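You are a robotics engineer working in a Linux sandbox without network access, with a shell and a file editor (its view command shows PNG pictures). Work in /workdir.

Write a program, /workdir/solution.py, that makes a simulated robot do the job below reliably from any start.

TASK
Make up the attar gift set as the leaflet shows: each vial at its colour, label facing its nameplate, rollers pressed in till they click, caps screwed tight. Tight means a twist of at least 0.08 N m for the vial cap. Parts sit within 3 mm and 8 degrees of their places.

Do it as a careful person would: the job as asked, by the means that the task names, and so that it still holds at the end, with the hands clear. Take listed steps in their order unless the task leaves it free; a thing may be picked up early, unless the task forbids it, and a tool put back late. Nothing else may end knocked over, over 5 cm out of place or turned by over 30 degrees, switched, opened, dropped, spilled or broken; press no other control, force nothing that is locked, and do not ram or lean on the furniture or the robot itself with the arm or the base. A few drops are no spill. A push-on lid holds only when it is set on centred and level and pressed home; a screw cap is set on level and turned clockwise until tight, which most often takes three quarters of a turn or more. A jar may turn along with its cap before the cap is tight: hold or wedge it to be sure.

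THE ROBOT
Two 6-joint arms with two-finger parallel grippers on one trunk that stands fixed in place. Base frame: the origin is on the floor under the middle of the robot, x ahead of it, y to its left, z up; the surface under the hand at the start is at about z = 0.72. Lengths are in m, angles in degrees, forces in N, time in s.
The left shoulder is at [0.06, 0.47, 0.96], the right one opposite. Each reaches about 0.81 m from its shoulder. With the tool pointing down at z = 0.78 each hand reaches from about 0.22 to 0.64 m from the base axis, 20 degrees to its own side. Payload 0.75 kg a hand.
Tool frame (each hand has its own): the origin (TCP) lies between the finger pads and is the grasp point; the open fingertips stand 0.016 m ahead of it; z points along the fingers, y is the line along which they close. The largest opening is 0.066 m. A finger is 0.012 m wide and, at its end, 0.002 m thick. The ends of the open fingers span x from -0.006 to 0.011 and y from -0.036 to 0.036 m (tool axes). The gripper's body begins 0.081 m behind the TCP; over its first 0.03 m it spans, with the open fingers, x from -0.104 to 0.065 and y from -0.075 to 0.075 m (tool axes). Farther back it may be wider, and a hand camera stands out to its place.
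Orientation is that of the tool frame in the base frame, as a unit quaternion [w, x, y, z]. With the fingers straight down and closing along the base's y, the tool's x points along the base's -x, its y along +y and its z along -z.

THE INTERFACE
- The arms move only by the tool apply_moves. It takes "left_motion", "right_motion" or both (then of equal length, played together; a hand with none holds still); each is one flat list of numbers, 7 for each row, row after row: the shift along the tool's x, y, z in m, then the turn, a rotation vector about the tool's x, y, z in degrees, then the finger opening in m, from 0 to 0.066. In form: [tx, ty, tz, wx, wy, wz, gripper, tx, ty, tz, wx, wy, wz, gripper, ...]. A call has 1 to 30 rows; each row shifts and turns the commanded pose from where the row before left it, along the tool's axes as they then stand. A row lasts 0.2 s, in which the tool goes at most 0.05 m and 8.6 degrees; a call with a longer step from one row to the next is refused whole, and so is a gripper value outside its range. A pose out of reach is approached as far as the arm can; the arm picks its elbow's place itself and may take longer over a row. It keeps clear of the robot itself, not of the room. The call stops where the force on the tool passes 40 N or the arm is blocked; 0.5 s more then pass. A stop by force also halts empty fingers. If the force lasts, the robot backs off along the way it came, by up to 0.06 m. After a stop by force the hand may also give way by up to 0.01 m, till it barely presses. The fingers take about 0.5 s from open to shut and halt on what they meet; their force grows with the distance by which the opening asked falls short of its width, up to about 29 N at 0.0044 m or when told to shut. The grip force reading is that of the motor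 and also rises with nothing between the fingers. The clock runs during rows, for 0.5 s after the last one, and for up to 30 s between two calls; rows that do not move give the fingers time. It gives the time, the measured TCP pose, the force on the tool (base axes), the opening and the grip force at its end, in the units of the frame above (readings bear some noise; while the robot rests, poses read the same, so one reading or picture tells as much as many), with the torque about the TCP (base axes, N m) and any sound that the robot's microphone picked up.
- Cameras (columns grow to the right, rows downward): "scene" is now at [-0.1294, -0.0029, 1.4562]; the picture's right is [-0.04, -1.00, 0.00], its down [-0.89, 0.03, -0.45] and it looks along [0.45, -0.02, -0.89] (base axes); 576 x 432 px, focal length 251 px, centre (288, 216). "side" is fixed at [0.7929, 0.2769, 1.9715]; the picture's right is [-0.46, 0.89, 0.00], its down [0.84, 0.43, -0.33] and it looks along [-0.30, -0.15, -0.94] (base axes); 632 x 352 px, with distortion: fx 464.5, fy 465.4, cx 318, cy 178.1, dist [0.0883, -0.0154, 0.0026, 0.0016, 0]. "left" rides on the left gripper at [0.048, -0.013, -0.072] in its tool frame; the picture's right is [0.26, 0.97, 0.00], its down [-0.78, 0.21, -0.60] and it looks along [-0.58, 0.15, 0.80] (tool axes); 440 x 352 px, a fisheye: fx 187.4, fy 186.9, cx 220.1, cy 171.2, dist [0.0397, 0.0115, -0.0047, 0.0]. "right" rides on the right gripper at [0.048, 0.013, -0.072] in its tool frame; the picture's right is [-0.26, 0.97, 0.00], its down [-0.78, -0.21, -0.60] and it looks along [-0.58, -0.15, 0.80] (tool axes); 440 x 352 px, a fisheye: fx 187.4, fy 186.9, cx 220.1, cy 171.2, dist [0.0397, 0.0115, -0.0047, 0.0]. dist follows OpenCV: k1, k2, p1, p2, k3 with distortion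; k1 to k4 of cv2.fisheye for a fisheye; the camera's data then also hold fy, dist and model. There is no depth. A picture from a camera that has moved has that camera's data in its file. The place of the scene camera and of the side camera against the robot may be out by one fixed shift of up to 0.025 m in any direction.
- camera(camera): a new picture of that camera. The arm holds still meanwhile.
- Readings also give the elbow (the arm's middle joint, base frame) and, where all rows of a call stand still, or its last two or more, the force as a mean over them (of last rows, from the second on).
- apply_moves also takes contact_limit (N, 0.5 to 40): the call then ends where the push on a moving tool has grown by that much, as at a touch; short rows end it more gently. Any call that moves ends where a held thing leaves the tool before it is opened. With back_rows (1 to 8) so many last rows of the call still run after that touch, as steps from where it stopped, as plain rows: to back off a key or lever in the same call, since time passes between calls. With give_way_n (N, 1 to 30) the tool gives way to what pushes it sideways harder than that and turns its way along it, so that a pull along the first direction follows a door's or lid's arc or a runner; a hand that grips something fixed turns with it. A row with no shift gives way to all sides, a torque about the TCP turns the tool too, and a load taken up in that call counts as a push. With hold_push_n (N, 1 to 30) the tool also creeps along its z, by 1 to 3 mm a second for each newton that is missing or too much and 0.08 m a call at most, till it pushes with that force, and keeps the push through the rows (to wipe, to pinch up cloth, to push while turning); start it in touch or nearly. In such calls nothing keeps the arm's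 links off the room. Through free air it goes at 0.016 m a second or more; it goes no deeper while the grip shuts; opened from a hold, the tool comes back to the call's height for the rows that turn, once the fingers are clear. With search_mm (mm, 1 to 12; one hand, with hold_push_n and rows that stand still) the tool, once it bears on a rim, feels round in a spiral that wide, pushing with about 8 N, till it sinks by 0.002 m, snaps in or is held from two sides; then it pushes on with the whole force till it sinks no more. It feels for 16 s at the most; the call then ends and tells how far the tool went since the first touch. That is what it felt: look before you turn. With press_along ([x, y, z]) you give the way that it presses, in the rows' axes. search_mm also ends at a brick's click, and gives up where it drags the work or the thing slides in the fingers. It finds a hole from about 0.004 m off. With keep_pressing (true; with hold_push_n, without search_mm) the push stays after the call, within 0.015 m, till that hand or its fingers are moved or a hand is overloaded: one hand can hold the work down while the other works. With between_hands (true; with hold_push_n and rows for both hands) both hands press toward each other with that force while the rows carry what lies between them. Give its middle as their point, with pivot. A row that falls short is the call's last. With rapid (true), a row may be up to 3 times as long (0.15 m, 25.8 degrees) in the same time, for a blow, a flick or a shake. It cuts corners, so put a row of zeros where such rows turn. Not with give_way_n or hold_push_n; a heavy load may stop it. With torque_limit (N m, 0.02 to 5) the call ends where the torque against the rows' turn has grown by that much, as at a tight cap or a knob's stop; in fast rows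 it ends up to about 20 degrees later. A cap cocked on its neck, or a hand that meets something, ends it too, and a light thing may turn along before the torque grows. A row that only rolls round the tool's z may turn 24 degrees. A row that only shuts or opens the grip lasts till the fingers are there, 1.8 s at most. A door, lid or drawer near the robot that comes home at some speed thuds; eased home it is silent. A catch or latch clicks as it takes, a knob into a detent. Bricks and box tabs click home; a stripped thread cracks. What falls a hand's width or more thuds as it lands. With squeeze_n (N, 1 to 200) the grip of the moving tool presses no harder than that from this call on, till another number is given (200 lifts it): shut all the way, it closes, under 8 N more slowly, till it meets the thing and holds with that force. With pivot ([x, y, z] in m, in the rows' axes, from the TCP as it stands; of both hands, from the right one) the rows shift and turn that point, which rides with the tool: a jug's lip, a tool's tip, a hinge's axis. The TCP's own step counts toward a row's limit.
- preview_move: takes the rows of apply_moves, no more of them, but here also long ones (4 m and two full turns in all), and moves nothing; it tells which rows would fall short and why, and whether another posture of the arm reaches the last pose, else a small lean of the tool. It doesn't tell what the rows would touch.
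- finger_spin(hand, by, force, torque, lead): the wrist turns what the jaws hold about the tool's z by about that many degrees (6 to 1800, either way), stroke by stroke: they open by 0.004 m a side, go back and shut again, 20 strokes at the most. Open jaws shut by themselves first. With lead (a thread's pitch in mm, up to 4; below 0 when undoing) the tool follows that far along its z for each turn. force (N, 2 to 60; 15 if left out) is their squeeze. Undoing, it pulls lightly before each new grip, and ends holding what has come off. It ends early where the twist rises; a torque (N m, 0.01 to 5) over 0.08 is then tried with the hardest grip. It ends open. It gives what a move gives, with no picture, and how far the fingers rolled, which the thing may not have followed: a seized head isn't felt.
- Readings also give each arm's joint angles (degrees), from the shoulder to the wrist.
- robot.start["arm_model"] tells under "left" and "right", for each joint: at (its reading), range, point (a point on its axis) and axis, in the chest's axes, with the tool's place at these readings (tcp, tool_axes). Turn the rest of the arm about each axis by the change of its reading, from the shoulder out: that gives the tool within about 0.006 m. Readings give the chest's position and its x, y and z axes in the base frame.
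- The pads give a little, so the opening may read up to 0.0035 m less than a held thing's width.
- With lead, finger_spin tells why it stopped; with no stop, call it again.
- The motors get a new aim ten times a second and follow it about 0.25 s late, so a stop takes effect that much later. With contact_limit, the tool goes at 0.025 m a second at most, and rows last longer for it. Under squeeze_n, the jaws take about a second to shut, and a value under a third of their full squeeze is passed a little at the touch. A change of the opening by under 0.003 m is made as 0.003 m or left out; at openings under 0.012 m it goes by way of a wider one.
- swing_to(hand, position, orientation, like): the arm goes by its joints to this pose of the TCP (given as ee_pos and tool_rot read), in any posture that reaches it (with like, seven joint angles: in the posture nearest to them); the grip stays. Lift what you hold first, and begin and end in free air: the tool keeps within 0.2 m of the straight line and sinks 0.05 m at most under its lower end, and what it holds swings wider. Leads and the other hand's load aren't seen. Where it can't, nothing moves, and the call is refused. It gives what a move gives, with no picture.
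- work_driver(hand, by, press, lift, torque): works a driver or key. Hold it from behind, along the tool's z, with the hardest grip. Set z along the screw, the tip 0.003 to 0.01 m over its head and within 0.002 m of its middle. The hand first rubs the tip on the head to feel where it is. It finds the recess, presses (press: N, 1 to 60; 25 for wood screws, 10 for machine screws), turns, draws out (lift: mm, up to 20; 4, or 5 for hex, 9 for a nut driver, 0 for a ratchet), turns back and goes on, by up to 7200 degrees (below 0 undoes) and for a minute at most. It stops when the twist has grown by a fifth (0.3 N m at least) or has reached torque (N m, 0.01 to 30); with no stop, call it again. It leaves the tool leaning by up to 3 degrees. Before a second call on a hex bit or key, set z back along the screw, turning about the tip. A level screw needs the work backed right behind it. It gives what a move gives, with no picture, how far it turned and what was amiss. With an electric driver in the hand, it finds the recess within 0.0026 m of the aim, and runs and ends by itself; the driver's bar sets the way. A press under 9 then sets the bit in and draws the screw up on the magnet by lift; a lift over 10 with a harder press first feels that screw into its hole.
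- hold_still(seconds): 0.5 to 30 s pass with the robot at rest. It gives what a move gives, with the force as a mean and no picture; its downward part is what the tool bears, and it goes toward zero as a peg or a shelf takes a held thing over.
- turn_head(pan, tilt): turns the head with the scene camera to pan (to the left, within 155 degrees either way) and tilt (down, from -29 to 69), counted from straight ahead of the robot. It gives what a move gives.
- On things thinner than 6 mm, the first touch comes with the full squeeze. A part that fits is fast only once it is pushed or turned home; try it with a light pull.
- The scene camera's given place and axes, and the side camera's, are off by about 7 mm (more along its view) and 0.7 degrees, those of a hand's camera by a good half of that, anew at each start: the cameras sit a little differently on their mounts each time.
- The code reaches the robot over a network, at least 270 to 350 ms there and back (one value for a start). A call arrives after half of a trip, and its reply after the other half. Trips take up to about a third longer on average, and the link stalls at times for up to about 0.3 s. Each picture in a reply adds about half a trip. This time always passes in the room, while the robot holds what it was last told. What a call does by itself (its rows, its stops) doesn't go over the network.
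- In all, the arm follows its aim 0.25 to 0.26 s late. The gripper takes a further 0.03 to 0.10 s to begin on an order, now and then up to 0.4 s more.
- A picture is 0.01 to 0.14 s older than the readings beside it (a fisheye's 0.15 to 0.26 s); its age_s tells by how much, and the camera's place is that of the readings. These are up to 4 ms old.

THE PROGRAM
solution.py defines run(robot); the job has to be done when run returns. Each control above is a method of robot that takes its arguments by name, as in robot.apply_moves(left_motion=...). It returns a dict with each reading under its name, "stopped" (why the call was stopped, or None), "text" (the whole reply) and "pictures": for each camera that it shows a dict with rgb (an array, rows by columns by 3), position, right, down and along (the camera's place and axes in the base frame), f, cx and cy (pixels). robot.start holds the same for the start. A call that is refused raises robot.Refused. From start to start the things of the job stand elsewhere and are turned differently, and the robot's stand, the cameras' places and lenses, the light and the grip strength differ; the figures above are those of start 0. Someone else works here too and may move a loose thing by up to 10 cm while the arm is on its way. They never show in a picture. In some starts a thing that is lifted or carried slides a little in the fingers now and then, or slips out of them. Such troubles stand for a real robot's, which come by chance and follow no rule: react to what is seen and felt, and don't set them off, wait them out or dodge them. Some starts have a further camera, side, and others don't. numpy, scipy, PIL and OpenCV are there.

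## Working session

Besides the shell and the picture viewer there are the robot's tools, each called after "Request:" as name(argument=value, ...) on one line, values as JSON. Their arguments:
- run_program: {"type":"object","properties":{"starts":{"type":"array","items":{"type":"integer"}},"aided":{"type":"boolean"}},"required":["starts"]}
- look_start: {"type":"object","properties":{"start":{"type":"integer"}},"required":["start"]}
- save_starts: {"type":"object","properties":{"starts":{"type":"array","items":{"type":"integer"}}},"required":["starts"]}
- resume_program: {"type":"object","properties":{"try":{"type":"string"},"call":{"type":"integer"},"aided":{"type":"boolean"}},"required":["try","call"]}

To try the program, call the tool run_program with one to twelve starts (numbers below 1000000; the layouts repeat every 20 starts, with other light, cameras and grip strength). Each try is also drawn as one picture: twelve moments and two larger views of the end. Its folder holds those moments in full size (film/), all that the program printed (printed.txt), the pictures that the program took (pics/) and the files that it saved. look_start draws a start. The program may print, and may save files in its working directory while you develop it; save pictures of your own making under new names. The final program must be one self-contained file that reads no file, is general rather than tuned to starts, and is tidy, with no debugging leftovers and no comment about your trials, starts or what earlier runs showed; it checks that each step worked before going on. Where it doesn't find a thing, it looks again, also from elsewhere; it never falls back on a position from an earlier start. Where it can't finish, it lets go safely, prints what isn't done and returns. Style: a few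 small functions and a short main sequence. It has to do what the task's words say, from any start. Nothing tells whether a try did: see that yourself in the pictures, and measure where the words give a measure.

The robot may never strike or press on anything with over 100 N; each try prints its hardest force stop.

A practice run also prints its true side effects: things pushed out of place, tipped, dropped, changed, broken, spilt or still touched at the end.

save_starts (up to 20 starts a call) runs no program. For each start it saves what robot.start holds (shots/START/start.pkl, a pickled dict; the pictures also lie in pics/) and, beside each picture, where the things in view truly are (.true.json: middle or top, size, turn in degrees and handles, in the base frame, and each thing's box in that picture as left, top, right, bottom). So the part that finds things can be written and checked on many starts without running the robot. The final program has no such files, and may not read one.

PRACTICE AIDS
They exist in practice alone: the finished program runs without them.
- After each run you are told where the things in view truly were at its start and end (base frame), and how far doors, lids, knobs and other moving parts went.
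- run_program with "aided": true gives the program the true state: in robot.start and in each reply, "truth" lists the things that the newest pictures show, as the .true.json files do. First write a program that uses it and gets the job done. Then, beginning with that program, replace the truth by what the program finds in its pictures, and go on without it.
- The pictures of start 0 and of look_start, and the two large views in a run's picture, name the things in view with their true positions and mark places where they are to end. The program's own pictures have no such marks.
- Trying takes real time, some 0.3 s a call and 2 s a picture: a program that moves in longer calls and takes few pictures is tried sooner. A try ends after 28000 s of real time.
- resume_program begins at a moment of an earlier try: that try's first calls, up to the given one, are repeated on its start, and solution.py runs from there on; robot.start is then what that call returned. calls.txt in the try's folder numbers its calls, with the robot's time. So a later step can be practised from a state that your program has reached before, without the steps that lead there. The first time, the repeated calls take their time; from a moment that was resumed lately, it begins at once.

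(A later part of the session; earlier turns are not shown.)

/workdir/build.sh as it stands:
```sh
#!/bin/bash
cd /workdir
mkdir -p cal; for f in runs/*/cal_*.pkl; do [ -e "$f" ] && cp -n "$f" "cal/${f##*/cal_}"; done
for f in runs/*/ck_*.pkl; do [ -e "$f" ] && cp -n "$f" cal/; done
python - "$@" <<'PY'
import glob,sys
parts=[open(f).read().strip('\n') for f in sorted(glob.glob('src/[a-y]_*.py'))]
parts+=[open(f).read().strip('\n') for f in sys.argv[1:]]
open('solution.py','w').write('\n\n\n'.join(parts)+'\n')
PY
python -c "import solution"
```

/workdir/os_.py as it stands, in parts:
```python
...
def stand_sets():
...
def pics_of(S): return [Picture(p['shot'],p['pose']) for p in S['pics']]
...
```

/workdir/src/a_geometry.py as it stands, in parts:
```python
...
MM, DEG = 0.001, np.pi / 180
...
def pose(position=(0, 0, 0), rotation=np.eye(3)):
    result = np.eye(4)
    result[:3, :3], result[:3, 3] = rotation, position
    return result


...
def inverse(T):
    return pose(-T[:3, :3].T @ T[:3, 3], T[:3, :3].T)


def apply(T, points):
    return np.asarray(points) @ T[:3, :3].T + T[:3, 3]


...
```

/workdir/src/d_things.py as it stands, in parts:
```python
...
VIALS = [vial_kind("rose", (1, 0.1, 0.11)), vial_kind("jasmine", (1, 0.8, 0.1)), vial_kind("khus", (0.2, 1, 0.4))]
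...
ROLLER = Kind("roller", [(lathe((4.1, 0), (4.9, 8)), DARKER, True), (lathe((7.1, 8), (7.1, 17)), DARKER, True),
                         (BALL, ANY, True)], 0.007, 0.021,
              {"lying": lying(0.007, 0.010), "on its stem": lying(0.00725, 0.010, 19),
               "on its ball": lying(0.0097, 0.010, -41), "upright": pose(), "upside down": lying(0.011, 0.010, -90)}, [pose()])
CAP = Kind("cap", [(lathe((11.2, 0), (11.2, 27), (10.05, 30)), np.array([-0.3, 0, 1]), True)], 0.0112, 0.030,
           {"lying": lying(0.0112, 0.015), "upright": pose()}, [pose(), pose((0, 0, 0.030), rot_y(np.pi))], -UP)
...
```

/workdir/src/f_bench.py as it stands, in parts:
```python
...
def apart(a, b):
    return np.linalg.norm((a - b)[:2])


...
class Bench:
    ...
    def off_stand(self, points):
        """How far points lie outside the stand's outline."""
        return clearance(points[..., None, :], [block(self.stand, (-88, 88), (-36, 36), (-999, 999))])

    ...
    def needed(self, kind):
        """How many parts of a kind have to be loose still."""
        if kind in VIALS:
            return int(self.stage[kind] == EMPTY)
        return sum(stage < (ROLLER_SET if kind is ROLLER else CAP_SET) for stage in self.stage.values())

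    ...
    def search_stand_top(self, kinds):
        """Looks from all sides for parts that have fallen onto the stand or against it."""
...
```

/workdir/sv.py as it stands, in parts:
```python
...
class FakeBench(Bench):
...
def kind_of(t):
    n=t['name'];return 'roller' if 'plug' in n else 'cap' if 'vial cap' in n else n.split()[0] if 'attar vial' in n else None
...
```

```bash
cd /workdir && cat src/h_hands.py src/i_steps.py src/z_main.py
```

```text
# ---------------------------------------------------------------- taking, carrying and setting down
PADS = np.array([0.0025, 0, 0.01])
SQUEEZE = 25


def move(arm, T, stride=0.012, touching=False):
    if not arm.line(T, stride, touching):
        raise Trouble("the hand was stopped or lost what it held")


def come_above(bench, arm, T):
    travel(bench.use(arm), shifted(T, HOVER), bench.blocks() + [slab(0)])


def lower(arm, T):
    """Comes down to a pose where it may touch something, lining up just above it; returns whether the way was free."""
    above = shifted(T, 0.004 * UP)
    move(arm, above)
    arm.settle(above, PADS, level=0.8 * MM, height=0.8 * MM, tries=8)
    if arm.blocked(above):
        return False
    move(arm, T, touching=True)
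    return True


def clasp(bench, arm, part, T, grasp):
    """Comes down to a grasp of a part whose pose is T, and grips; a grasp that fails is not tried again."""
    snag = block(T @ grasp.pose, (2, 3), np.array([-0.5, 0.5]) * grasp.opening / MM, (15, 16))
    if not lower(arm, T @ grasp.pose):
        bench.snags.append(snag)
        raise Trouble(f"something is in the fingers' way beside the {part.kind.name}")
    arm.grip(0, SQUEEZE)
    if abs(arm.gap - grasp.width) > 0.004:
        bench.snags.append(snag)
        bench.mistaken.append((part.kind, part.middle))
        let_go(arm)
        raise Trouble(f"the fingers missed the {part.kind.name}")
    bench.snags.clear()


def take(bench, arm, part, T, grasp):
    """Takes a part whose pose is T from the hand's place above it, and lifts it."""
    clasp(bench, arm, part, T, grasp)
    along_pads = to_vector(inverse(arm.tool @ pose(PADS)) @ T @ grasp.pose @ pose(PADS)) * [1, 0, 1, 0, 1, 0]
    arm.part, arm.held = part, pose(PADS) @ from_vector(along_pads) @ inverse(grasp.pose @ pose(PADS))
    move(arm, shifted(arm.tool, 0.8 * HOVER))


def let_go(arm):
    """Eases the grip, so that a part can settle between the fingers, then opens and rises."""
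    width = arm.gap
    for room in (0.004, 0.013):
        arm.grip(min(width + room, OPEN))
    arm.part = None
    arm.line(shifted(arm.tool, HOVER))


def set_down(bench, arm, T, blocks):
    tool = T @ inverse(arm.held)
    travel(arm, shifted(tool, 0.8 * HOVER), blocks + [slab(0)])
    lower(arm, shifted(tool, -0.5 * MM * UP))
    let_go(arm)


def find_in_hand(arm, picture, pieces, rise, tilt):
    """Renews the pose of the upright held part from the hand's picture; it may be off by so many mm and degrees.

    Where its height is not well known, it may also have slid down in the fingers.
    """
    frame = pose(apply(arm.tool, PADS), rot_z(heading(arm.tool[:, 1]) - np.pi / 2))
    within = inverse(frame) @ arm.tool @ arm.held
    pieces = [(apply(within, corners), step, solid) for corners, step, solid in pieces]
    fits = [fit_outline([picture], pieces, shifted(frame, -slide * MM * UP), (1.5, 0.3, rise, 0.5, tilt, 0.7), (5, 3, 2, 2))
            for slide in ((0, 2, 4, 6, 8) if rise > 0.5 else (0,))]
    fit = max(fits, key=lambda fit: fit.score - 0.035 * abs(fit.pose[2, 3] - frame[2, 3]) / MM)
    if fit.score < 0.4:
        raise Trouble(f"the {arm.part.kind.name} has shifted in the fingers")
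    arm.held = inverse(arm.tool) @ fit.pose @ within


def pick_up(bench, part, carry):
    """Looks once more from above the part, and takes it."""
    arm, grasp = carry.arm, carry.grasp
    arm.opening = grasp.opening
    come_above(bench, arm, carry.start @ grasp.pose)
    base = pose((*part.middle[:2], part.level))
    again = fit_resting([arm.look()], part.kind, inverse(base) @ part.pose, base, 4)
    if again.score < 0.25:
        raise Trouble(f"the {part.kind.name} has been moved")
    bench.parts.remove(part)
    take(bench, arm, part, again.pose @ inverse(part.pose) @ carry.start, grasp)


def sweep_free(bench, part):
    """Shifts a part that cannot be grasped where it lies, with the shut fingertips."""
    shift, arm, first, last = plan_sweep(bench, part)
    arm.opening = 0
    come_above(bench, arm, first)
    if lower(arm, first):
        move(arm, last, 0.005, touching=True)
        part.pose = shifted(part.pose, shift)
    move(arm, shifted(arm.tool, HOVER))


def fetch(bench, kind, vial, height):
    """Takes a loose part so that it can go to a height over the vial's pocket, setting it down on the way if need be.

    Returns the arm and the part's pose at that goal, turned to suit the grasp.
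    """
    part = bench.loose(kind)
    for _ in range(7):
        known = bench.inspect(part)
        carry = plan_carry(bench, part, bench.pocket(vial, height), bench.blocks(part, vial), known)
        if carry is None:
            sweep_free(bench, part)
            continue
        pick_up(bench, part, carry)
        if carry.final:
            return carry.arm, carry.end
        set_down(bench, carry.arm, carry.end, bench.blocks())
        part.pose, part.level = carry.end, TABLE
        bench.parts.append(part)
    raise Trouble(f"the {kind.name} could not be grasped the right way")


def tilt_in(arm, rim, corner):
    """Brings the held vial into its pocket corner first; returns whether it got in.

    rim is the vial's pose with its bottom level with the opening. The corner is dipped in, slid against
    the pocket's corner and led down along it; then the vial comes upright.
    """
    pivot, tip = apply(rim, corner), apply(arm.held, corner)
    out = unit(pivot - rim[:3, 3])
    tilted = turned(rim, pivot, np.cross(UP, out) * 12 * DEG) @ inverse(arm.held)

    def depth():
        return pivot[2] - apply(arm.tool, tip)[2]

    def go(T, aside, down):
        there = apply(arm.tool, tip) + aside * out - down * UP
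        move(arm, shifted(T, there - apply(T, tip)), 0.004, touching=True)

    start = shifted(tilted, 0.004 * UP - 0.003 * out)
    move(arm, start)
    arm.settle(start, tip, level=0.6 * MM, tries=10)
    go(tilted, 0, 0.0045 - depth())
    for _ in range(2):
        go(tilted, 0.007, 0.001)
        go(tilted, 0, 0.011 - depth())
        if depth() > 0.0077:
            go(rim @ inverse(arm.held), 0, 0.0175 - depth())
            break
    return depth() > 0.012


def dip_in(arm, rim):
    """Lowers the held roller's stem straight into the neck; returns how deep it got.

    The way down is rehearsed above the rim until the arm repeats it without a miss.
    """
    tip, T = arm.held[:3, 3], shifted(rim, 0.004 * UP) @ inverse(arm.held)
    out = unit((rim[:3, 3] - SHOULDER[arm.hand]) * [1, 1, 0])
    aside = 0.004 * (out + np.cross(UP, out))
    move(arm, shifted(T, 0.006 * UP))
    for _ in range(6):
        if not arm.glide(0.036 * UP + aside + arm.miss(T, tip)[:3], -aside - 0.01 * UP, -0.026 * UP):
            raise Trouble("the hand was stopped or lost what it held")
        if np.hypot(*arm.miss(T, tip)[:2]) < 0.35 * MM and abs(arm.miss(T, tip)[2]) < 0.002:
            break
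    arm.glide((arm.miss(T, tip)[2] - 0.0095) * UP)
    return rim[2, 3] - apply(arm.tool, tip)[2]


def slip_over(arm, rim):
    """Lowers the held cap over the roller, whose ball guides it; returns whether it got down."""
    for height in (0.0155, 0.009, 0.004, -0.001):
        T = shifted(rim, height * UP) @ inverse(arm.held)
        move(arm, T, 0.006, touching=height < 0.015)
        if height > 0.015:
            arm.settle(T, arm.held[:3, 3], level=0.5 * MM, tries=10)
    return (arm.tool @ arm.held)[2, 3] - rim[2, 3] < 0.004
# ---------------------------------------------------------------- the steps of the job
STROKE, TWIST, BEARING, PITCH = 150 * DEG, 0.09, 7, 0.002
ROLLER_LOOSE, ROLLER_HOME, CAP_LOOSE = NECK_TOP - 0.007, NECK_TOP - 0.008, NECK_TOP - 0.007
ON_RIM, OFFSETS = (0, 5), ((0, 0), (0, 0), (1.2, 0), (-1.2, 0), (0, 1.2), (0, -1.2), (2.2, 0), (-2.2, 0))


def fit_stand(bench, arm, picture):
    """Renews the stand's pose from a near picture; it may have been pushed by a centimetre."""
    hiding = bench.hiding() + [apply(part.pose, part.kind.hull) for part in bench.parts if part.level > TABLE]
    hiding += [apply(arm.tool @ arm.held, 1.15 * arm.part.kind.hull)] if arm.part else []
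    for steps in ((0, -5, 5), (0, -5, 5, -10, 10, -15, 15)):
        fits = [fit_outline([picture], STAND, bench.stand @ level_pose(x * MM, y * MM, 0), (4, 4, 0.5, 0.3, 0.3, 3),
                            (5, 3, 2, 2), hiding) for x in steps for y in steps]
        fit = max(fits, key=lambda fit: fit.count + 8 * (fit is fits[0]))
        if fit.score > 0.65:
            break
    if fit.score < 0.55 or fit.count < 30:
        raise Trouble("the stand is not where it was seen")
    bench.stand = level_pose(*fit.pose[:2, 3], heading(fit.pose[:, 0]), STAND_TOP)


def look_at_stand(bench, arm):
    picture = look_at(bench.use(arm), bench.stand[:3, 3], (0.17, 0.2, 0.24), bench.blocks() + [slab(0)], lambda sight: -2 * sight[2])
    fit_stand(bench, arm, picture)


def place_stand(bench):
    """Brings the stand to where the hands reach straight down to its pockets; with vials in it, it is slid."""
    carry = None if any(map(bench.on_stand, bench.parts)) else plan_stand(bench)
    if carry is None:
        return
    arm, grasp = carry.arm, carry.grasp
    look_at_stand(bench, arm)
    arm.opening = min(grasp.opening, grasp.width + 0.013)
    come_above(bench, arm, bench.stand @ grasp.pose)
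    fit_stand(bench, arm, arm.look())
    stand, bench.stand = Part(STAND_KIND, bench.stand), carry.end
    if any(bench.stage.values()):
        clasp(bench, arm, stand, stand.pose, grasp)
        move(arm, carry.end @ grasp.pose, 0.008, touching=True)
        let_go(arm)
    else:
        take(bench, arm, stand, stand.pose, grasp)
        set_down(bench, arm, carry.end, bench.blocks(bench))
    look_at_stand(bench, arm)


def is_seated(bench, part):
    """Whether a vial that was lost has dropped into its own pocket, the right way round."""
    def near(angle):
        gap = to_vector(inverse(bench.pocket(part.kind, VIAL_FOOT)) @ part.pose)
        return np.linalg.norm(gap[:3]) < 0.004 and np.linalg.norm(gap[3:]) < angle

    return near(np.inf) and bench.inspect(part) and near(8 * DEG)


def seat_vial(bench, vial):
    if is_seated(bench, bench.loose(vial)):
        return bench.parts.remove(bench.loose(vial))
    arm, _ = fetch(bench, vial, vial, -0.003)
    for _ in range(6):
        travel(arm, bench.pocket(vial, 0.024) @ inverse(arm.held), bench.blocks() + [slab(0)])
        picture = arm.look()
        find_in_hand(arm, picture, vial.pieces + [(ring + 0.06 * UP, step, False) for ring, step, _ in NECK], 1.5, 3)
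        fit_stand(bench, arm, picture)
        corner = np.sign(apply(inverse(bench.pocket(vial)), SHOULDER[arm.hand])) * [0.012, 0.012, 0]
        if tilt_in(arm, bench.pocket(vial), corner):
            return let_go(arm)
        move(arm, shifted(arm.tool, 0.025 * UP))
    raise Trouble(f"the {vial.name} vial does not go into its pocket")


def find_on_axis(picture, pieces, T, spread):
    """Finds an upright round thing at T's height, within some mm of T; returns its pose and the fit's score."""
    starts = [shifted(T, np.array([x, y, 0]) * spread * MM) for x in (0, -1, 1) for y in (0, -1, 1)]
    fits = [fit_outline([picture], pieces, start, (spread, spread, 0.2, 0.1, 0.1, 0.1), (4, 3, 2, 2)) for start in starts]
    fit = max(fits, key=lambda fit: fit.score - 0.03 * np.linalg.norm((fit.pose - T)[:2, 3]) / MM)
    return shifted(T, (fit.pose - T)[:3, 3] * [1, 1, 0]), fit.score


def sight_neck(bench, arm, vial, goal, rise, offset):
    """Stops short of the neck with the held part, finds both in one picture and comes above the neck.

    Returns the part's pose on the rim, with an offset in mm ahead and to the left of the hand.
    """
    kind, tool = arm.part.kind, shifted(goal, 0.028 * UP) @ inverse(arm.held)
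    ahead, eye = pointing(tool), apply(tool, arm.mount[:3, 3]) - goal[:3, 3]
    brim = kind.radius * ahead + (0.024 + kind.length) * UP
    hidden = (eye + (brim - eye) * eye[2] / (eye - brim)[2]) @ ahead
    travel(arm, shifted(tool, -max(3 * kind.radius + 0.024, hidden + 0.01) * ahead), bench.blocks() + [slab(0)])
    picture = arm.look()
    top, pieces, height = (ROLLER_TOP, NECK, NECK_TOP) if kind is ROLLER else (CAP_TOP, ROLLER_TOP, ROLLER_HOME)
    find_in_hand(arm, picture, top, rise, 1.2)
    fit_stand(bench, arm, picture)
    neck, score = find_on_axis(picture, pieces, bench.pocket(vial, height), 1.5)
    if score < 0.5:
        raise Trouble(f"the {vial.name} vial's neck is not where it should be")
    place = neck[:3, 3] + (offset[0] * ahead + offset[1] * np.cross(UP, ahead)) * MM
    rim = pose((*place[:2], STAND_TOP + NECK_TOP), goal[:3, :3])
    move(arm, shifted(rim, 0.022 * UP) @ inverse(arm.held))
    return rim


def set_roller(bench, vial):
    """Sets a roller loosely into the neck. It first touches the rim on purpose, to feel how high that is."""
    arm, goal = fetch(bench, ROLLER, vial, NECK_TOP - 0.004)
    bench.arms[0].sounds = bench.arms[1].sounds = ""
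    for count, offset in enumerate((ON_RIM,) + OFFSETS):
        depth = dip_in(arm, sight_neck(bench, arm, vial, goal, 0.2 if count else 0.6, offset))
        if count and depth > 0.0028:
            return let_go(arm)
        arm.held = inverse(arm.tool) @ shifted(arm.tool @ arm.held, (min(depth, 0.0005) if count else depth) * UP)
        move(arm, shifted(arm.tool, 0.025 * UP))
    raise Trouble(f"the roller does not find the {vial.name} vial's neck")


def set_cap(bench, vial):
    arm, goal = fetch(bench, CAP, vial, NECK_TOP - 0.004)
    for offset in OFFSETS[:5]:
        if slip_over(arm, sight_neck(bench, arm, vial, goal, 1.5, offset)):
            return let_go(arm)
        move(arm, shifted(arm.tool, 0.025 * UP))
    raise Trouble(f"the cap does not go over the {vial.name} vial's roller")


def come_upright(bench, vial, height, opening, rolls):
    """Brings the better arm straight above the vial; returns it and its pose with the fingertips so high over the rim."""
    above, options = leaning(bench.pocket(vial, NECK_TOP + height + 0.016)[:3, 3], 0, 0), []
    for arm, roll in itertools.product(bench.arms, rolls):
        q = solve_joints(arm.hand, above)
        if q is not None:
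            T = forward(arm.hand, np.r_[q[:5], roll * DEG])
            options.append((strain(arm, T, opening, bench.blocks(vial)), arm, T))
    cost, arm, T = min(options, key=lambda option: option[0], default=(np.inf, None, None))
    if cost == np.inf:
        raise Trouble(f"the {vial.name} vial is out of reach")
    arm.opening = opening
    come_above(bench, arm, T)
    return arm, T


def over(T, thing, x=0.0):
    """The tool pose T shifted on its level, so that an upright thing lies at that x of the tool."""
    return shifted(T, (thing[:3, 3] - apply(T, (x, 0, 0))) * [1, 1, 0])


def right_up(bench, vial):
    """Stands up what leans on the neck, by nearly closing the fingers round it from several sides."""
    for roll in (-45, 45, -45):
        arm, T = come_upright(bench, vial, 0.003, 0.05, [roll])
        lower(arm, over(T, bench.pocket(vial), PADS[0]))
        for opening in (0.024, 0.017, 0.05):
            arm.grip(opening, 5)
        move(arm, shifted(T, HOVER))


def press_roller(bench, vial):
    """Presses on the roller's ball with nearly shut fingertips until it clicks."""
    def clicked():
        return any("snap" in arm.sounds for arm in bench.arms)

    for _ in range(3):
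        arm, T = come_upright(bench, vial, 0.0135, 0.004, (0, -45, 45, -90, 90))
        picture = arm.look()
        fit_stand(bench, arm, picture)
        roller, score = find_on_axis(picture, ROLLER_TOP, bench.pocket(vial, ROLLER_LOOSE), 1.5)
        ball = np.median(picture.sample(picture.light, apply(roller, lathe((1, 17), (2.5, 17)))), 0)
        if score > 0.55 and ball.min() > 0.5 * ball.max():
            lower(arm, over(T, roller, PADS[0]))
            for _ in range(10):
                if clicked() or not arm.push(5) or arm.load > 35:
                    break
            arm.line(shifted(T, HOVER))
            if clicked():
                return
        elif score > 0.55:
            break
        right_up(bench, vial)
    bench.stage[vial] = SEATED
    raise Trouble(f"no roller clicks into the {vial.name} vial")


def turn_cap(bench, arm, vial):
    """One clockwise stroke, bearing down so that the stand does not turn along; returns how far the cap went."""
    arm.grip(0)
    if abs(arm.gap - 2 * CAP.radius) > 0.003:
        let_go(arm)
        bench.stage[vial] = CLICKED
        raise Trouble(f"no cap stands on the {vial.name} vial")
    move(arm, shifted(arm.tool, -0.002 * UP), touching=True)
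    arm.push(BEARING)
    angle = arm.twist(STROKE, TWIST)
    arm.relax()
    arm.grip(0.036)
    return angle


def screw_cap(bench, vial):
    """Screws the cap down until the twist stops two strokes in a row at the same place."""
    arm, T = come_upright(bench, vial, 0.004, 0.036, [-STROKE / 2 / DEG])
    strokes = []
    for _ in range(12):
        picture, sunk = arm.look(), min(sum(strokes) / (2 * np.pi) * PITCH, 0.005)
        fit_stand(bench, arm, picture)
        cap, score = find_on_axis(picture, CAP_TOP, bench.pocket(vial, CAP_LOOSE - sunk), 1.5)
        T = over(T, cap if score > 0.55 else bench.pocket(vial), 0.7 * MM)
        move(arm, T)
        arm.settle(T, PADS, level=0.7 * MM, tries=6)
        strokes.append(turn_cap(bench, arm, vial))
        if len(strokes) > 1 and strokes[-2] < STROKE - 4 * DEG and strokes[-1] < 45 * DEG:
            return move(arm, shifted(arm.tool, HOVER))
        move(arm, T)
    raise Trouble(f"the {vial.name} vial's cap does not get tight")


def put_away(bench, arm):
    """Puts what the hand holds on the nearest free place."""
    kind, T = arm.part.kind, arm.tool @ arm.held
    if kind is STAND_KIND:
        return set_down(bench, arm, level_pose(*T[:2, 3], heading(T[:, 0]), STAND_TOP), bench.room)
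    ways, blocks = {(arm, Grasp(inverse(arm.held), arm.gap, arm.gap + 0.013, 0)): (0, None)}, bench.blocks()
    places = [place for spot in free_spots(bench, blocks) for place in resting_poses(kind, spot, False)]
    set_down(bench, arm, min(places, key=lambda place: cheapest(ways, place, blocks, 100)[0] + 5 * apart(place[:, 3], T[:, 3])), blocks)


def free_hands(bench):
    """Lifts the hands and puts what they still hold on the table."""
    for arm in bench.arms:
        if not arm.part and arm.opening < arm.gap - 0.002:
            arm.relax()
            let_go(arm)
        raised = shifted(arm.tool, 0.03 * UP)
        if raised[2, 3] < TABLE + 0.14 and reachable(arm.hand, raised) is not None:
            arm.line(raised)
        if arm.part and arm.gap > 0.006:
            put_away(bench, arm)
        arm.part = None


def look_around(bench):
    for arm in bench.arms:
        arm.opening = OPEN
    bench.stand = find_stand(bench.use(bench.arms[0]))
    look_at_stand(bench, bench.arms[0])
    bench.survey()


def next_step(bench):
    """Does what comes next: the vials first, then the rollers, then the caps.

    A vial that gave trouble waits its turn, unless it lies in the others' way. A roller or cap that is lost
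    over the neck may have dropped into place, which the next step will find out.
    """
    in_the_way = [part.kind for part in bench.parts if bench.on_stand(part)]
    vial = min(VIALS, key=lambda vial: ((bench.stage[vial] + 1) // 2, vial not in in_the_way, bench.tries[vial]))
    bench.tries[vial] += 1
    try:
        (seat_vial, set_roller, press_roller, set_cap, screw_cap)[bench.stage[vial]](bench, vial)
    except Trouble:
        for arm in bench.arms:
            if arm.part and arm.part.kind not in VIALS and arm.gap < 0.006 and apart((arm.tool @ arm.held)[:3, 3], bench.pocket(vial)[:3, 3]) < 0.015:
                bench.stage[vial] += 1
        raise
    bench.stage[vial], bench.tries[vial] = bench.stage[vial] + 1, 0
# ---------------------------------------------------------------- the main sequence
ATTEMPTS = 25
MISSING = ("is not in the stand", "has no roller", "has a loose roller", "has no cap", "has a loose cap")


def make_up_set(bench):
    """Works from whatever state the table is in to the finished set."""
    free_hands(bench)
    if bench.stand is None:
        bench.stand = calibrate(bench.arms)
    look_around(bench)
    place_stand(bench)
    while min(bench.stage.values()) < TIGHT:
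        next_step(bench)


def withdraw(bench):
    free_hands(bench)
    for arm in bench.arms:
        park(arm)


def persist(robot, bench, task, attempts):
    for _ in range(attempts):
        try:
            return task(bench)
        except (Trouble, robot.Refused) as trouble:
            print(f"Setback: {trouble}.")


def run(robot):
    bench = Bench(robot)
    persist(robot, bench, make_up_set, ATTEMPTS)
    persist(robot, bench, withdraw, 3)
    for vial, stage in bench.stage.items():
        print(f"The {vial.name} vial is finished." if stage == TIGHT else f"Not done: the {vial.name} vial {MISSING[stage]}.")
```

```bash
cd /workdir && cat t41.py && echo ---- && cat sv.py && echo ---- && cat dev.py && echo ---- && cat os_.py && echo ---- && cat t47.py && echo ---- && cat faults.py && cat rep.sh
```

```text
from sv import *
import multiprocessing as mp
def one(s):
    P,stand,TT=survey_set(s);b=FakeBench(stand);b.mistaken=[];b.read_table([p['pic'] for p in P]);out=[]
    for t in TT:
        if kind_of(t) and not any(p.kind.name==kind_of(t) and apart(p.middle,t['centre'])<.014 for p in b.parts): out.append('MISSING %s %s'%(kind_of(t),t['centre']))
    for p in b.parts:
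        if not any(p.kind.name==kind_of(t) and apart(p.middle,t['centre'])<.014 for t in TT):
            rank=sum(o.kind is p.kind and o.score>p.score for o in b.parts);out.append('false %s %.2f %s rank %d'%(p.kind.name,p.score,p.middle[:2],rank))
    return s,len(b.room)-2,'%.2f'%min(p.score for p in b.parts if any(p.kind.name==kind_of(t) and apart(p.middle,t['centre'])<.014 for t in TT)),out
for r in mp.Pool(2).map(one,range(20,40)): print(*r)
----
from t32 import *
def survey_set(s):
    name=f'v/survey_{s}.pkl'
    if not os.path.exists(name):
        run=glob.glob(f'runs/03[12]_start{s}')[0];D=pickle.load(open(run+'/log.pkl','rb'))
        stand,cal,TT=pickle.load(open(glob.glob(run+'/cal_*.pkl')[0],'rb'))
        P=[p for p in D['pics'] if p['tag'].startswith('look_at<survey')]
        seen={(t['name'],tuple(np.round(t['centre'],2))):t for t in TT+[t for p in P for t in p['truth'] or []]}
        pickle.dump((P,stand,list(seen.values())),open(name,'wb'))
    P,stand,TT=pickle.load(open(name,'rb'))
    for p in P: p['pic']=Picture(p['shot'],p['pose'])
    return P,stand,TT
def mapim(c): return (np.clip(c*.5,0,1)**(1/2.2)*255).astype(np.uint8)[::-1,::-1,::-1].copy()
def contour(im,m,col): cv2.drawContours(im,cv2.findContours(m[::-1,::-1].astype(np.uint8),cv2.RETR_LIST,cv2.CHAIN_APPROX_NONE)[0],-1,col,1)
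def mpix(p): return (int(MAP.shape[1]-1-(p[1]-MAP[0,0,1])/CELL),int(MAP.shape[0]-1-(p[0]-MAP[0,0,0])/CELL))
class FakeBench(Bench):
    def __init__(s,stand,stage=(0,0,0)):
        s.stand,s.parts,s.room,s.front=stand,[],list(UNEXPLORED),.2;s.stage=dict(zip(VIALS,stage));s.snags=[];s.mistaken=[]
def kind_of(t):
    n=t['name'];return 'roller' if 'plug' in n else 'cap' if 'vial cap' in n else n.split()[0] if 'attar vial' in n else None
if __name__=='__main__':
    ims=[]
    for s in range(20,40):
        P,stand,TT=survey_set(s);c=table_map([p['pic'] for p in P],0.0);im=mapim(c)
        contour(im,clearance(MAP[...,None,:],[find_leaflet(table_map([p['pic'] for p in P],0.01))])<.001,(0,0,255))
        L=[t for t in TT if t['name']=='leaflet' and t['centre'][1]>-.3]
        if L: print(s,L[0]['centre'],L[0]['yaw'],L[0]['size'],L[0]['tilt'])
        ims.append(label(im[:100,30:430].copy(),str(s)))
    grid(ims,3)
----
import glob,pickle,sys,os
for _f in sorted(glob.glob('/workdir/src/[a-y]_*.py')): exec(compile(open(_f).read(),_f,'exec'))
from sheet import sheet
np.set_printoptions(precision=2,suppress=True,linewidth=200)
def given_pose(p):
    U,_,V=np.linalg.svd(np.column_stack([p['right'],p['down'],p['along']])); return pose(p['position'],U@V)
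def show(pic,gain=0.55): return (np.clip(pic.light*gain,0,1)**(1/2.2)*255).astype(np.uint8)[:,:,::-1].copy()
def draw(im,uv,s,col=(0,0,255),off=(0,0)):
    for u in np.asarray(uv).reshape(-1,2): cv2.circle(im,(int(((u[0]-off[0]+.5)*s-.5)*16),int(((u[1]-off[1]+.5)*s-.5)*16)),14,col,-1,cv2.LINE_AA,4)
def zoom(pic,centre,half=50,s=4,pts=(),gain=0.55):
    c=np.round(centre).astype(int);off=c-half
    im=np.pad(show(pic,gain),((400,400),(400,400),(0,0)));o=np.clip(off+400,0,[im.shape[1]-2*half,im.shape[0]-2*half]);im=im[o[1]:o[1]+2*half,o[0]:o[0]+2*half]
    im=cv2.resize(im,None,fx=s,fy=s,interpolation=cv2.INTER_CUBIC)
    for k,uv in enumerate(pts): draw(im,uv,s,[(255,0,0),(0,0,255),(0,160,0),(255,0,255)][k%4],off)
    return im
def load(run):
    D=pickle.load(open((glob.glob(f'/workdir/runs/{run}/log.pkl')+glob.glob(f'/workdir/runs/{run}*/log.pkl'))[0],'rb'))
    for p in D['pics']: p['pic']=Picture(p['shot'],p['pose'])
    return D
def raw(p): return p['shot']['rgb'][:,:,::-1].copy()
U6=np.repeat([1e3,57.296],3)
def plane(pic,T,u=(-20,20),v=(-5,65),s=8,gain=.5,grid=5):
    """picture laid on the x-z plane of T (mm), with a grid"""
    U,V=np.meshgrid(np.arange(u[0],u[1],1/s),np.arange(v[1],v[0],-1/s))
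    im=lookup(show(pic,gain),pic.pixels(apply(T,np.dstack([U,0*U,V])*MM)),cv2.INTER_CUBIC).copy()
    for a in range(int(np.ceil(u[0]/grid))*grid,u[1],grid):
        for b in range(int(np.ceil(v[0]/grid))*grid,v[1],grid):
            cv2.circle(im,(int((a-u[0])*s),int((v[1]-b)*s)),1 if (a%10 or b%10) else 2,(255,0,0) if a and b else (0,0,255),-1)
    return im
def facing(T,eye):
    e=apply(inverse(T),eye);return T@pose((0,0,0),rot_z(heading(e)+np.pi/2))
def poly_dist(pic,corners,pts):
    """signed pixel distance of pts from a convex piece's outline"""
    ring=silhouette(corners,pic.eye)-pic.eye
    inward=unit(np.cross(ring,np.roll(ring,-1,0)))
    return -(unit(pic.rays(pts))@inward.T).min(1)*pic.focal[0]
def fit_shape(sets,make,p0,psig,sigma=(3,3,.05,.1,.1,5),reaches=(3,2,2,2),view_sigma=0.4):
    """sets: list of (pictures,T). returns params, poses"""
    p=np.array(p0,float);Ts=[T for _,T in sets];nv=sum(len(s[0]) for s in sets);sh=np.zeros((nv,2))
    for reach in reaches:
        obs=[];M=make(p);v=0
        for k,(pics,_) in enumerate(sets):
            for pic in pics:
                eye=apply(inverse(Ts[k]),pic.eye)
                for m,piece in enumerate(M):
                    pts,al=outline(piece[0],eye);keep=np.ones(len(pts),bool)
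                    for o in M:
                        if o is not piece and o[2] and piece[2]: keep&=~covered(pts,o[0],eye,.004)
                    if len(piece)>3: keep&=piece[3](pts,eye)
                    if keep.sum()<2: continue
                    e,n,f,_=find_edges(pic,apply(Ts[k],pts[keep]),al[keep]@Ts[k][:3,:3].T,np.tile(piece[1],(keep.sum(),1)),reach)
                    if f.any(): obs.append((k,v,pic,m,e[f]))
                v+=1
        sg=np.array(sigma)*np.repeat([MM,DEG],3)
        def res(x):
            M=make(x[:len(p)]);TT=[Ts[k]@from_vector(x[len(p)+6*k:][:6]*sg) for k in range(len(sets))];S=x[len(p)+6*len(sets):].reshape(-1,2)
            return np.concatenate([poly_dist(pic,apply(TT[k],M[m][0]),e+S[v]) for k,v,pic,m,e in obs]+[(x[:len(p)]-p0)/psig*.3,x[len(p):len(p)+6*len(sets)]*.3,S.ravel()/view_sigma*.3*3])
        r=least_squares(res,np.r_[p,np.zeros(6*len(sets)),sh.ravel()],loss='soft_l1',f_scale=.3,max_nfev=12,diff_step=None,x_scale=1.0)
        p=r.x[:len(p)];Ts=[Ts[k]@from_vector(r.x[len(p)+6*k:][:6]*sg) for k in range(len(sets))];sh=r.x[len(p)+6*len(sets):].reshape(-1,2)
        print(p,'med',np.median(abs(r.fun)).round(3),len(r.fun))
    return p,Ts
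def overlay(pic,M,T,half=40,s=5,gain=.5):
    pts,al,st=model_edges([m[:3] for m in M],apply(inverse(T),pic.eye))
    uv=pic.pixels(apply(T,pts));return zoom(pic,(uv.min(0)+uv.max(0))/2,half,s,[uv],gain)
def lying(c,yaw,length): 
    return pose(c,rot_z(yaw)@rot_y(np.pi/2))@pose((0,0,-length/2))
def recal(D):
    for p in D['pics']:
        o,m,e=D['cal'][p['hand']];p['pic'].pose=forward(p['hand'],p['readings']+o)@m@from_vector(e)
    return D
DS=(0,1,2,3,5,6,7,9,12,15,16,19)
def data(s):
    D=pickle.load(open(f'runs/009_start{s}/log.pkl','rb'));parts,fix,stand=pickle.load(open(f'runs/009_start{s}/parts.pkl','rb'))
    P=[p for p in D['pics'] if p['tag']]
    for p in P: p['pic']=Picture(p['shot'],p['pose'])
    return P,parts,fix,stand
def grid(ims,cols,name='v/a.png'):
    ims=list(ims)+[ims[0]*0]*(-len(ims)%cols);cv2.imwrite(name,np.vstack([np.hstack(ims[i:i+cols]) for i in range(0,len(ims),cols)]))
def label(im,text): cv2.putText(im,text,(3,14),0,.45,(0,0,255),1,cv2.LINE_AA);return im
def true_of(p,name,near):
    c=[t for t in (p['truth'] or []) if {'roller':'plug','cap':'vial cap'}.get(name,name) in t['name']]
    return min(c,key=lambda t:np.linalg.norm(t['centre']-near)) if c else None
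----
from sv import *
def stand_sets():
    name='v/stand_sets.pkl'
    if not os.path.exists(name):
        out=[]
        for d in sorted(glob.glob('runs/03[67]_*')):
            P=[p for p in pickle.load(open(d+'/log.pkl','rb'))['pics'] if p['tag'].startswith('look_at<over_stand')]
            for i in range(0,len(P)-4,5):
                S=P[i:i+5];TT={}
                for p in S:
                    for t in p['truth'] or []: TT[t['name'],tuple(np.round(t['centre'],2))]=t
                out.append(dict(name=d[5:8]+d[14:]+'_%d'%(i//5),pics=S,truth=list(TT.values()),stage=S[0]['stage'],stand=S[0]['stand']))
        pickle.dump(out,open(name,'wb'))
    return pickle.load(open(name,'rb'))
def pics_of(S): return [Picture(p['shot'],p['pose']) for p in S['pics']]
if __name__=='__main__':
    L=stand_sets();print(len(L),[S['name'] for S in L])
    ims=[]
    for S in L:
        if S['name'] in sys.argv[1:]:
            for pic in pics_of(S): ims.append(label(zoom(pic,pic.pixels(S['stand'][:3,3]),110,1.5),S['name']))
    grid(ims,5)
----
from sv import *
import time,sys
class Rb: start=pickle.load(open('shots/0/start.pkl','rb'))
def bench_of(s):
    name=f'v/bench_{s}.pkl'
    B=Bench(Rb)
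    if not os.path.exists(name):
        P,stand,TT=survey_set(s);B.stand=stand;B.read_table([p['pic'] for p in P]);B.parts=[p for p in B.parts if p.score>1.15]
        c=plan_stand(B)
        pickle.dump((c.end if c else B.stand,B.room,B.front,[(p.kind.name,p.pose,p.score) for p in B.parts]),open(name,'wb'))
    B.stand,B.room,B.front,parts=pickle.load(open(name,'rb'));B.parts=[Part(KIND[k],T,s) for k,T,s in parts]
    return B
def desc(c):
    g=c.grasp.pose;return '%s%s%d/%.0f'%(c.arm.hand[0],'' if c.final else '*E' if abs(g[2,1])>.5 else '*',round(np.arccos(np.clip(-g[2,2],-1,1))/DEG),c.cost)
def solve(B,p,v):
    o=[];h=-.003 if p.kind in VIALS else NECK_TOP-.004
    for _ in range(7):
        c=plan_carry(B,p,B.pocket(v,h),B.blocks(p,v),True)
        if c is None:
            try: shift,arm,a,b=plan_sweep(B,p)
            except Trouble: return o+['FAIL']
            o.append('S%s%d'%(arm.hand[0],np.linalg.norm(shift)*1e3));p.pose=shifted(p.pose,shift);continue
        o.append(desc(c))
        if c.final: return o
        p.pose=c.end
    return o+['LOOP']
def place(B,kind,rng,mode):
    while 1:
        rest=kind.rests['lying']@kind.twins[rng.integers(len(kind.twins))]
        T=level_pose(rng.uniform(B.front+.03,.66),rng.uniform(-.33,.4),rng.uniform(0,6.28),TABLE)@rest
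        if mode!='free' and rng.random()<.5:
            ref=B.stand if mode=='stand' else inverse(B.room[2][0])
            T=level_pose(*T[:2,3],heading(ref[:,0])+rng.integers(4)*np.pi/2,TABLE)@rest
        H=apply(T,kind.hull)
        if clearance(H,B.blocks())<0 or clearance(H,B.room[1:2])<.02: continue
        if mode=='free' or clearance(H,B.blocks()[-1:] if mode=='stand' else B.room[2:3])<.003: return Part(kind,T)
if __name__=='__main__':
    rng=np.random.default_rng(int(sys.argv[3]))
    for s in range(20,40):
        B=bench_of(s);v=VIALS[s%3];kind={'vial':v,'roller':ROLLER,'cap':CAP}[sys.argv[1]]
        if kind is not v:
            B.stage={u:SEATED if kind is ROLLER else CLICKED for u in VIALS};B.parts=[p for p in B.parts if p.kind is CAP or p.kind is kind]
        else:
            for u in VIALS[:s%3]: B.stage[u]=SEATED
            B.parts=[p for p in B.parts if p.kind not in VIALS[:s%3+1]]
        p=place(B,kind,rng,sys.argv[2]);B.parts.append(p);t0=time.time();m=p.middle;y=heading(p.pose[:,2])/DEG
        print(s,m[:2],'%4.0f'%y,' '.join(solve(B,p,v)),'%.0fs'%(time.time()-t0),flush=True)
----
FAULT = dict(p=0.0, left=0, kinds=('rose', 'jasmine', 'khus', 'roller', 'cap'))
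RNG = []
_travel = travel
def travel(arm, target, blocks=UNEXPLORED):
    if not RNG: RNG.append(np.random.default_rng(int(abs(sum(start_key(arm.robot))) * 1e4) + FAULT.get('seed', 0)))
    if arm.part and arm.part.kind.name in FAULT['kinds'] and FAULT['left'] and sys._getframe(1).f_code.co_name != 'set_down' and RNG[0].random() < FAULT['p']:
        FAULT['left'] -= 1; share = RNG[0].choice([0, .3, .6, .8, 1.0]); name = arm.part.kind.name
        if share: _travel(arm, shifted(forward(arm.hand, arm.joints + share * (arm.solve(target) - arm.joints)), 0.01 * UP), blocks)
        p = arm.tool[:3, 3]; arm.grip(arm.gap + .008); arm.robot.hold_still(seconds=1.5); arm.grip(0); arm.look('dropped'); t = truth_of(name, p)
        print('INJECT n%d' % arm.robot.n, name, 'share', share, 'from', p, 'to', t and (t['centre'], t['tilt']), 'in stand', t and apply(inverse(BENCH[0].stand), t['centre']) * 1e3)
        raise Trouble('dropped on purpose')
    _travel(arm, target, blocks)
#!/bin/bash
for d in /workdir/runs/$1_start*; do echo "== $(basename $d) $(tail -1 $d/out.txt | cut -c1-130) | $(grep -a 'tilt_in\|dip_in\|slip_over' $d/out.txt | awk '{printf "%s%s ", substr($2,1,3), ($3=="OK"?"+":$3=="TOUCH"?".":"-")}')| turns $(grep -a 'turned n' $d/out.txt | awk '{printf "%s ", $3}')"; grep -a "TROUBLE\|Error\|SWEEP\|INJECT" $d/out.txt | cut -c1-150; done
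```

```bash
cd /workdir && export OMP_NUM_THREADS=1 && cp exp.py exp_drop.py && echo 'def main(robot): work(*begin(robot))' > exp.py && ./build.sh harness.py faults.py exp.py && sed -i 's/^def lying(c,yaw,length): /def lying_at(c,yaw,length): /' dev.py && sed -i 's/len(b.room)-2/len(b.room)-3/' t41.py && time python t41.py
```

```text
20 2 1.56 []
21 2 1.45 ['false roller 1.04 [0.23 0.06] rank 3']
22 2 1.34 []
23 2 1.44 []
24 2 1.58 []
25 2 1.47 []
26 2 1.34 ['false roller 1.30 [0.23 0.05] rank 3', 'false cap 1.33 [ 0.6  -0.21] rank 3']
27 2 1.25 ['false roller 1.08 [0.62 0.13] rank 3', 'false cap 1.21 [ 0.38 -0.17] rank 3']
28 2 1.33 []
29 2 1.41 []
30 2 1.54 []
31 2 1.24 []
32 2 1.37 ['false roller 1.20 [0.24 0.07] rank 3']
33 2 1.52 ['false roller 1.07 [ 0.6  -0.24] rank 3', 'false cap 0.98 [ 0.54 -0.21] rank 3']
34 1 1.53 []
35 2 1.45 ['false cap 1.22 [ 0.57 -0.16] rank 3']
36 2 1.43 ['false cap 1.06 [ 0.56 -0.11] rank 3']
37 2 1.26 ['false roller 1.26 [ 0.62 -0.15] rank 3', 'false roller 0.96 [ 0.69 -0.35] rank 4', 'false roller 0.95 [ 0.56 -0.31] rank 5']
38 2 1.49 ['false roller 0.95 [0.37 0.15] rank 3']
39 2 1.47 ['false roller 1.12 [ 0.22 -0.01] rank 3']
real	2m8.532s
user	3m48.933s
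sys	0m1.809s
```

```bash
cd /workdir && export OMP_NUM_THREADS=1 && cat > t60.py <<'EOF'
from os_ import *
import multiprocessing as mp,time,os_,dev
G=sys.modules['dev'].__dict__
class A: hand='left'
def one(S):
    pics=pics_of(S);it=iter(pics);G['look_at']=lambda *a:next(it)
    b=FakeBench(S['stand'],S['stage']);b.arms=[A];b.use=lambda a:a
    kinds=[k for k in VIALS+[ROLLER,CAP] if b.needed(k)] if S['stage'][0] else VIALS
    t0=time.time();b.search_stand_top(kinds);out=[]
    TT=[t for t in S['truth'] if kind_of(t) and b.off_stand(np.array(t['centre']))<.03 and (not S['stage'][0] or kind_of(t) in('roller','cap'))]
    for t in TT:
        c=[p for p in b.parts if p.kind.name==kind_of(t) and apart(p.middle,t['centre'])<.014]
        loc=apply(inverse(b.stand),t['centre'])*1e3
        out.append('%s@%s t%d:%s'%(kind_of(t),loc.round().astype(int),t['tilt'],'MISSING' if not c else '%.2f d%.0f t%.0f'%(c[0].score,np.linalg.norm(c[0].middle-t['centre'])*1e3,np.arccos(np.clip(c[0].pose[2,2],-1,1))/DEG)))
    for p in b.parts:
        if not any(p.kind.name==kind_of(t) and apart(p.middle,t['centre'])<.014 for t in S['truth']): out.append('FALSE %s %.2f %s'%(p.kind.name,p.score,(apply(inverse(b.stand),p.middle)*1e3).round()))
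    return S['name'],'%.0fs'%(time.time()-t0),' | '.join(out)
L=stand_sets()
for r in mp.Pool(2).map(one,L): print(*r)
EOF
time python t60.py
```

```text
03620_0 4s FALSE jasmine 1.01 [ 70. -24.  18.]
03620_1 9s jasmine@[17  3 30] t0:1.54 d1 t0
03620_2 7s jasmine@[17  3 30] t0:1.46 d1 t0
03621_0 7s rose@[27 -9 12] t90:1.38 d4 t90 | FALSE jasmine 0.99 [-121.   47.   16.]
03621_1 9s rose@[28 -9 12] t90:1.29 d5 t90 | jasmine@[23 19 30] t0:1.43 d5 t0
03621_2 13s rose@[28 -9 12] t90:1.41 d5 t90 | jasmine@[23 19 30] t0:1.45 d5 t0 | khus@[114  42  -1] t122:1.37 d7 t122
03623_0 9s rose@[-32 -16  30] t0:1.49 d3 t0
03623_1 6s rose@[-32 -16  30] t0:1.34 d4 t0 | jasmine@[55 -9 12] t90:1.52 d5 t90
03623_2 8s rose@[-32 -16  30] t0:1.36 d3 t0 | jasmine@[ 56 -10  12] t90:1.30 d8 t90 | khus@[ 66 -12  54] t0:MISSING | FALSE khus 1.50 [ 90. -19.   8.]
03624_0 4s rose@[ 45 -20  30] t0:1.60 d4 t0
03624_1 6s rose@[ 45 -20  30] t0:1.54 d4 t0 | jasmine@[32 12 12] t90:1.36 d4 t90
03624_2 8s rose@[ 45 -22  30] t0:1.56 d4 t0 | jasmine@[34 11 12] t90:1.36 d4 t90
03626_0 5s 
03626_1 6s 
03626_2 7s khus@[41 11 30] t0:1.45 d6 t0 | FALSE rose 1.17 [-103.   29.   10.]
03627_0 6s rose@[-59 -11  14] t63:1.46 d5 t64
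03627_1 9s rose@[-61 -10  14] t66:1.49 d5 t65 | jasmine@[-18  36  12] t90:1.20 d5 t90
03627_2 9s rose@[-61 -10  14] t66:1.47 d5 t66 | jasmine@[-21  34  12] t90:1.02 d4 t90 | khus@[ 32 -11  12] t90:1.53 d3 t90
03633_0 11s rose@[-80 -15  12] t90:1.54 d6 t90 | FALSE jasmine 0.91 [ 65. -24.   8.]
03633_1 14s rose@[-79 -16  12] t90:1.57 d6 t90 | jasmine@[ 3 -1 12] t90:1.49 d3 t90
03633_2 15s rose@[-79 -16  12] t90:1.61 d6 t90 | jasmine@[ 3 -1 12] t90:1.48 d4 t90
03636_0 6s rose@[-70   3  14] t63:1.64 d3 t64
03636_1 9s rose@[-70   3  14] t63:1.55 d4 t66 | jasmine@[ 0  3 14] t0:1.08 d3 t1
03636_2 10s rose@[-70   3  14] t63:1.43 d3 t64 | jasmine@[ 0  3 14] t0:1.28 d2 t0 | khus@[56 27 12] t90:1.44 d5 t90
03721_0 2s roller@[ -7 -22   7] t90:1.48 d6 t90
03721_1 3s roller@[ -7 -22   7] t90:1.42 d6 t90 | cap@[-79  27  15] t0:1.73 d6 t0
03721_2 4s roller@[ -7 -22   7] t90:1.48 d6 t90 | cap@[-79  27  15] t0:1.70 d6 t0 | roller@[-83 -22   7] t90:1.57 d6 t90
03721_3 4s roller@[ -2 -19   7] t90:1.43 d6 t90 | cap@[-73  26  15] t0:1.65 d6 t0 | roller@[-77 -18   7] t90:1.54 d5 t90
03721_4 4s roller@[  4 -14   7] t90:1.61 d8 t0 | cap@[-64  32  15] t0:1.65 d6 t0 | FALSE roller 1.25 [69.  4.  9.]
03723_0 2s roller@[37 28  7] t90:1.42 d4 t90
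03723_1 3s cap@[-29 -31  11] t89:1.38 d3 t90 | roller@[37 28  7] t90:1.42 d4 t90
03726_0 2s roller@[  2 -31   7] t90:1.56 d6 t90
03726_1 3s roller@[-84  26   7] t90:1.27 d4 t90 | roller@[  2 -31   7] t90:1.57 d5 t90
03726_2 3s cap@[35 27 11] t90:1.78 d5 t90 | roller@[-84  26   7] t90:1.29 d4 t90 | roller@[  2 -31   7] t90:1.57 d6 t90
03726_3 7s roller@[14 16  7] t90:1.56 d6 t90 | roller@[-83  24   7] t90:1.73 d7 t131 | roller@[ -1 -34   7] t92:1.55 d5 t90
03726_4 6s roller@[14 16  7] t90:1.52 d6 t90 | roller@[-83  24   7] t90:1.26 d3 t71 | roller@[ -1 -34   7] t92:1.63 d6 t90 | cap@[-43  29  11] t91:1.68 d6 t90
03727_0 2s roller@[ 26 -23   7] t90:1.54 d3 t90
03727_1 3s roller@[ 26 -23   7] t90:1.55 d3 t90 | cap@[-18 -24  15] t0:1.33 d4 t0
03727_2 6s roller@[ 28 -26   7] t90:1.58 d3 t90 | cap@[-18 -24  15] t0:1.38 d4 t0 | roller@[ 7 35  7] t90:1.81 d3 t90
03727_3 4s roller@[ 51 -49 -17] t90:MISSING | cap@[-18 -24  15] t0:1.35 d4 t0 | roller@[ 7 35  7] t90:1.71 d3 t90
03727_4 3s roller@[13 21 11] t0:MISSING | roller@[ 51 -49 -17] t90:MISSING | cap@[-18 -24  15] t0:1.27 d4 t0 | roller@[-1 36  7] t90:1.79 d3 t90
03727_5 6s roller@[10 30 11] t0:1.38 d3 t0 | cap@[-19 -13  45] t0:1.44 d30 t0 | roller@[ 51 -49 -17] t90:MISSING | cap@[-19 -13  15] t0:1.44 d7 t0 | roller@[-4 44  7] t91:1.55 d4 t90 | FALSE cap 0.99 [-60. -12.  11.]
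03733_0 2s roller@[ 25 -29   7] t90:1.50 d3 t90
03733_1 2s roller@[ 25 -29   7] t90:1.43 d3 t90 | cap@[ 59 -28  15] t0:1.61 d2 t0
03733_2 4s roller@[ 25 -29   7] t90:1.40 d3 t90 | cap@[ 59 -28  15] t0:1.70 d2 t0 | roller@[-34 -32   7] t90:1.57 d4 t90
03733_3 4s roller@[ 19 -25   7] t90:1.22 d4 t90 | cap@[ 60 -29  15] t0:1.59 d2 t0 | roller@[-34 -32   7] t90:1.32 d5 t90 | cap@[ -9 -32  12] t90:1.60 d4 t90
03733_4 4s roller@[ 14 -24   7] t90:1.16 d3 t90 | cap@[ 59 -28  15] t0:1.70 d1 t0 | cap@[-14 -30  12] t90:1.65 d3 t90 | roller@[ 31 -27   7] t90:1.46 d3 t90
03733_5 5s roller@[ 14 -24   7] t90:1.26 d3 t90 | cap@[ 51 -28  15] t0:1.56 d2 t0 | cap@[-14 -30  12] t90:1.65 d4 t90 | roller@[ 31 -27   7] t90:1.15 d3 t90 | cap@[ 83 -22  15] t0:1.33 d2 t0
03736_0 1s roller@[76 28  7] t90:1.89 d2 t90
03736_1 1s roller@[76 28  7] t90:1.76 d3 t90 | cap@[-75  30  15] t0:1.52 d3 t0
03736_2 2s cap@[-75  30  15] t0:1.66 d3 t0 | roller@[67 30  7] t90:1.53 d5 t90
03736_3 2s cap@[-95  46  -9] t180:MISSING | cap@[-67  30  15] t0:1.37 d2 t0 | roller@[72 31  7] t90:1.61 d3 t90
03736_4 2s roller@[-102   -7  -13] t180:MISSING | cap@[-95  47  -9] t180:MISSING | cap@[-61  34  -9] t180:MISSING | roller@[91 24  7] t90:1.67 d2 t71
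03736_5 2s roller@[-102   -7  -13] t180:MISSING | cap@[-95  47  -9] t180:MISSING | cap@[-61  34  -9] t180:MISSING | roller@[91 24  7] t90:1.70 d3 t90 | cap@[ 28 -21  15] t0:1.32 d4 t0
real	2m35.634s
user	4m57.663s
sys	0m1.831s
```

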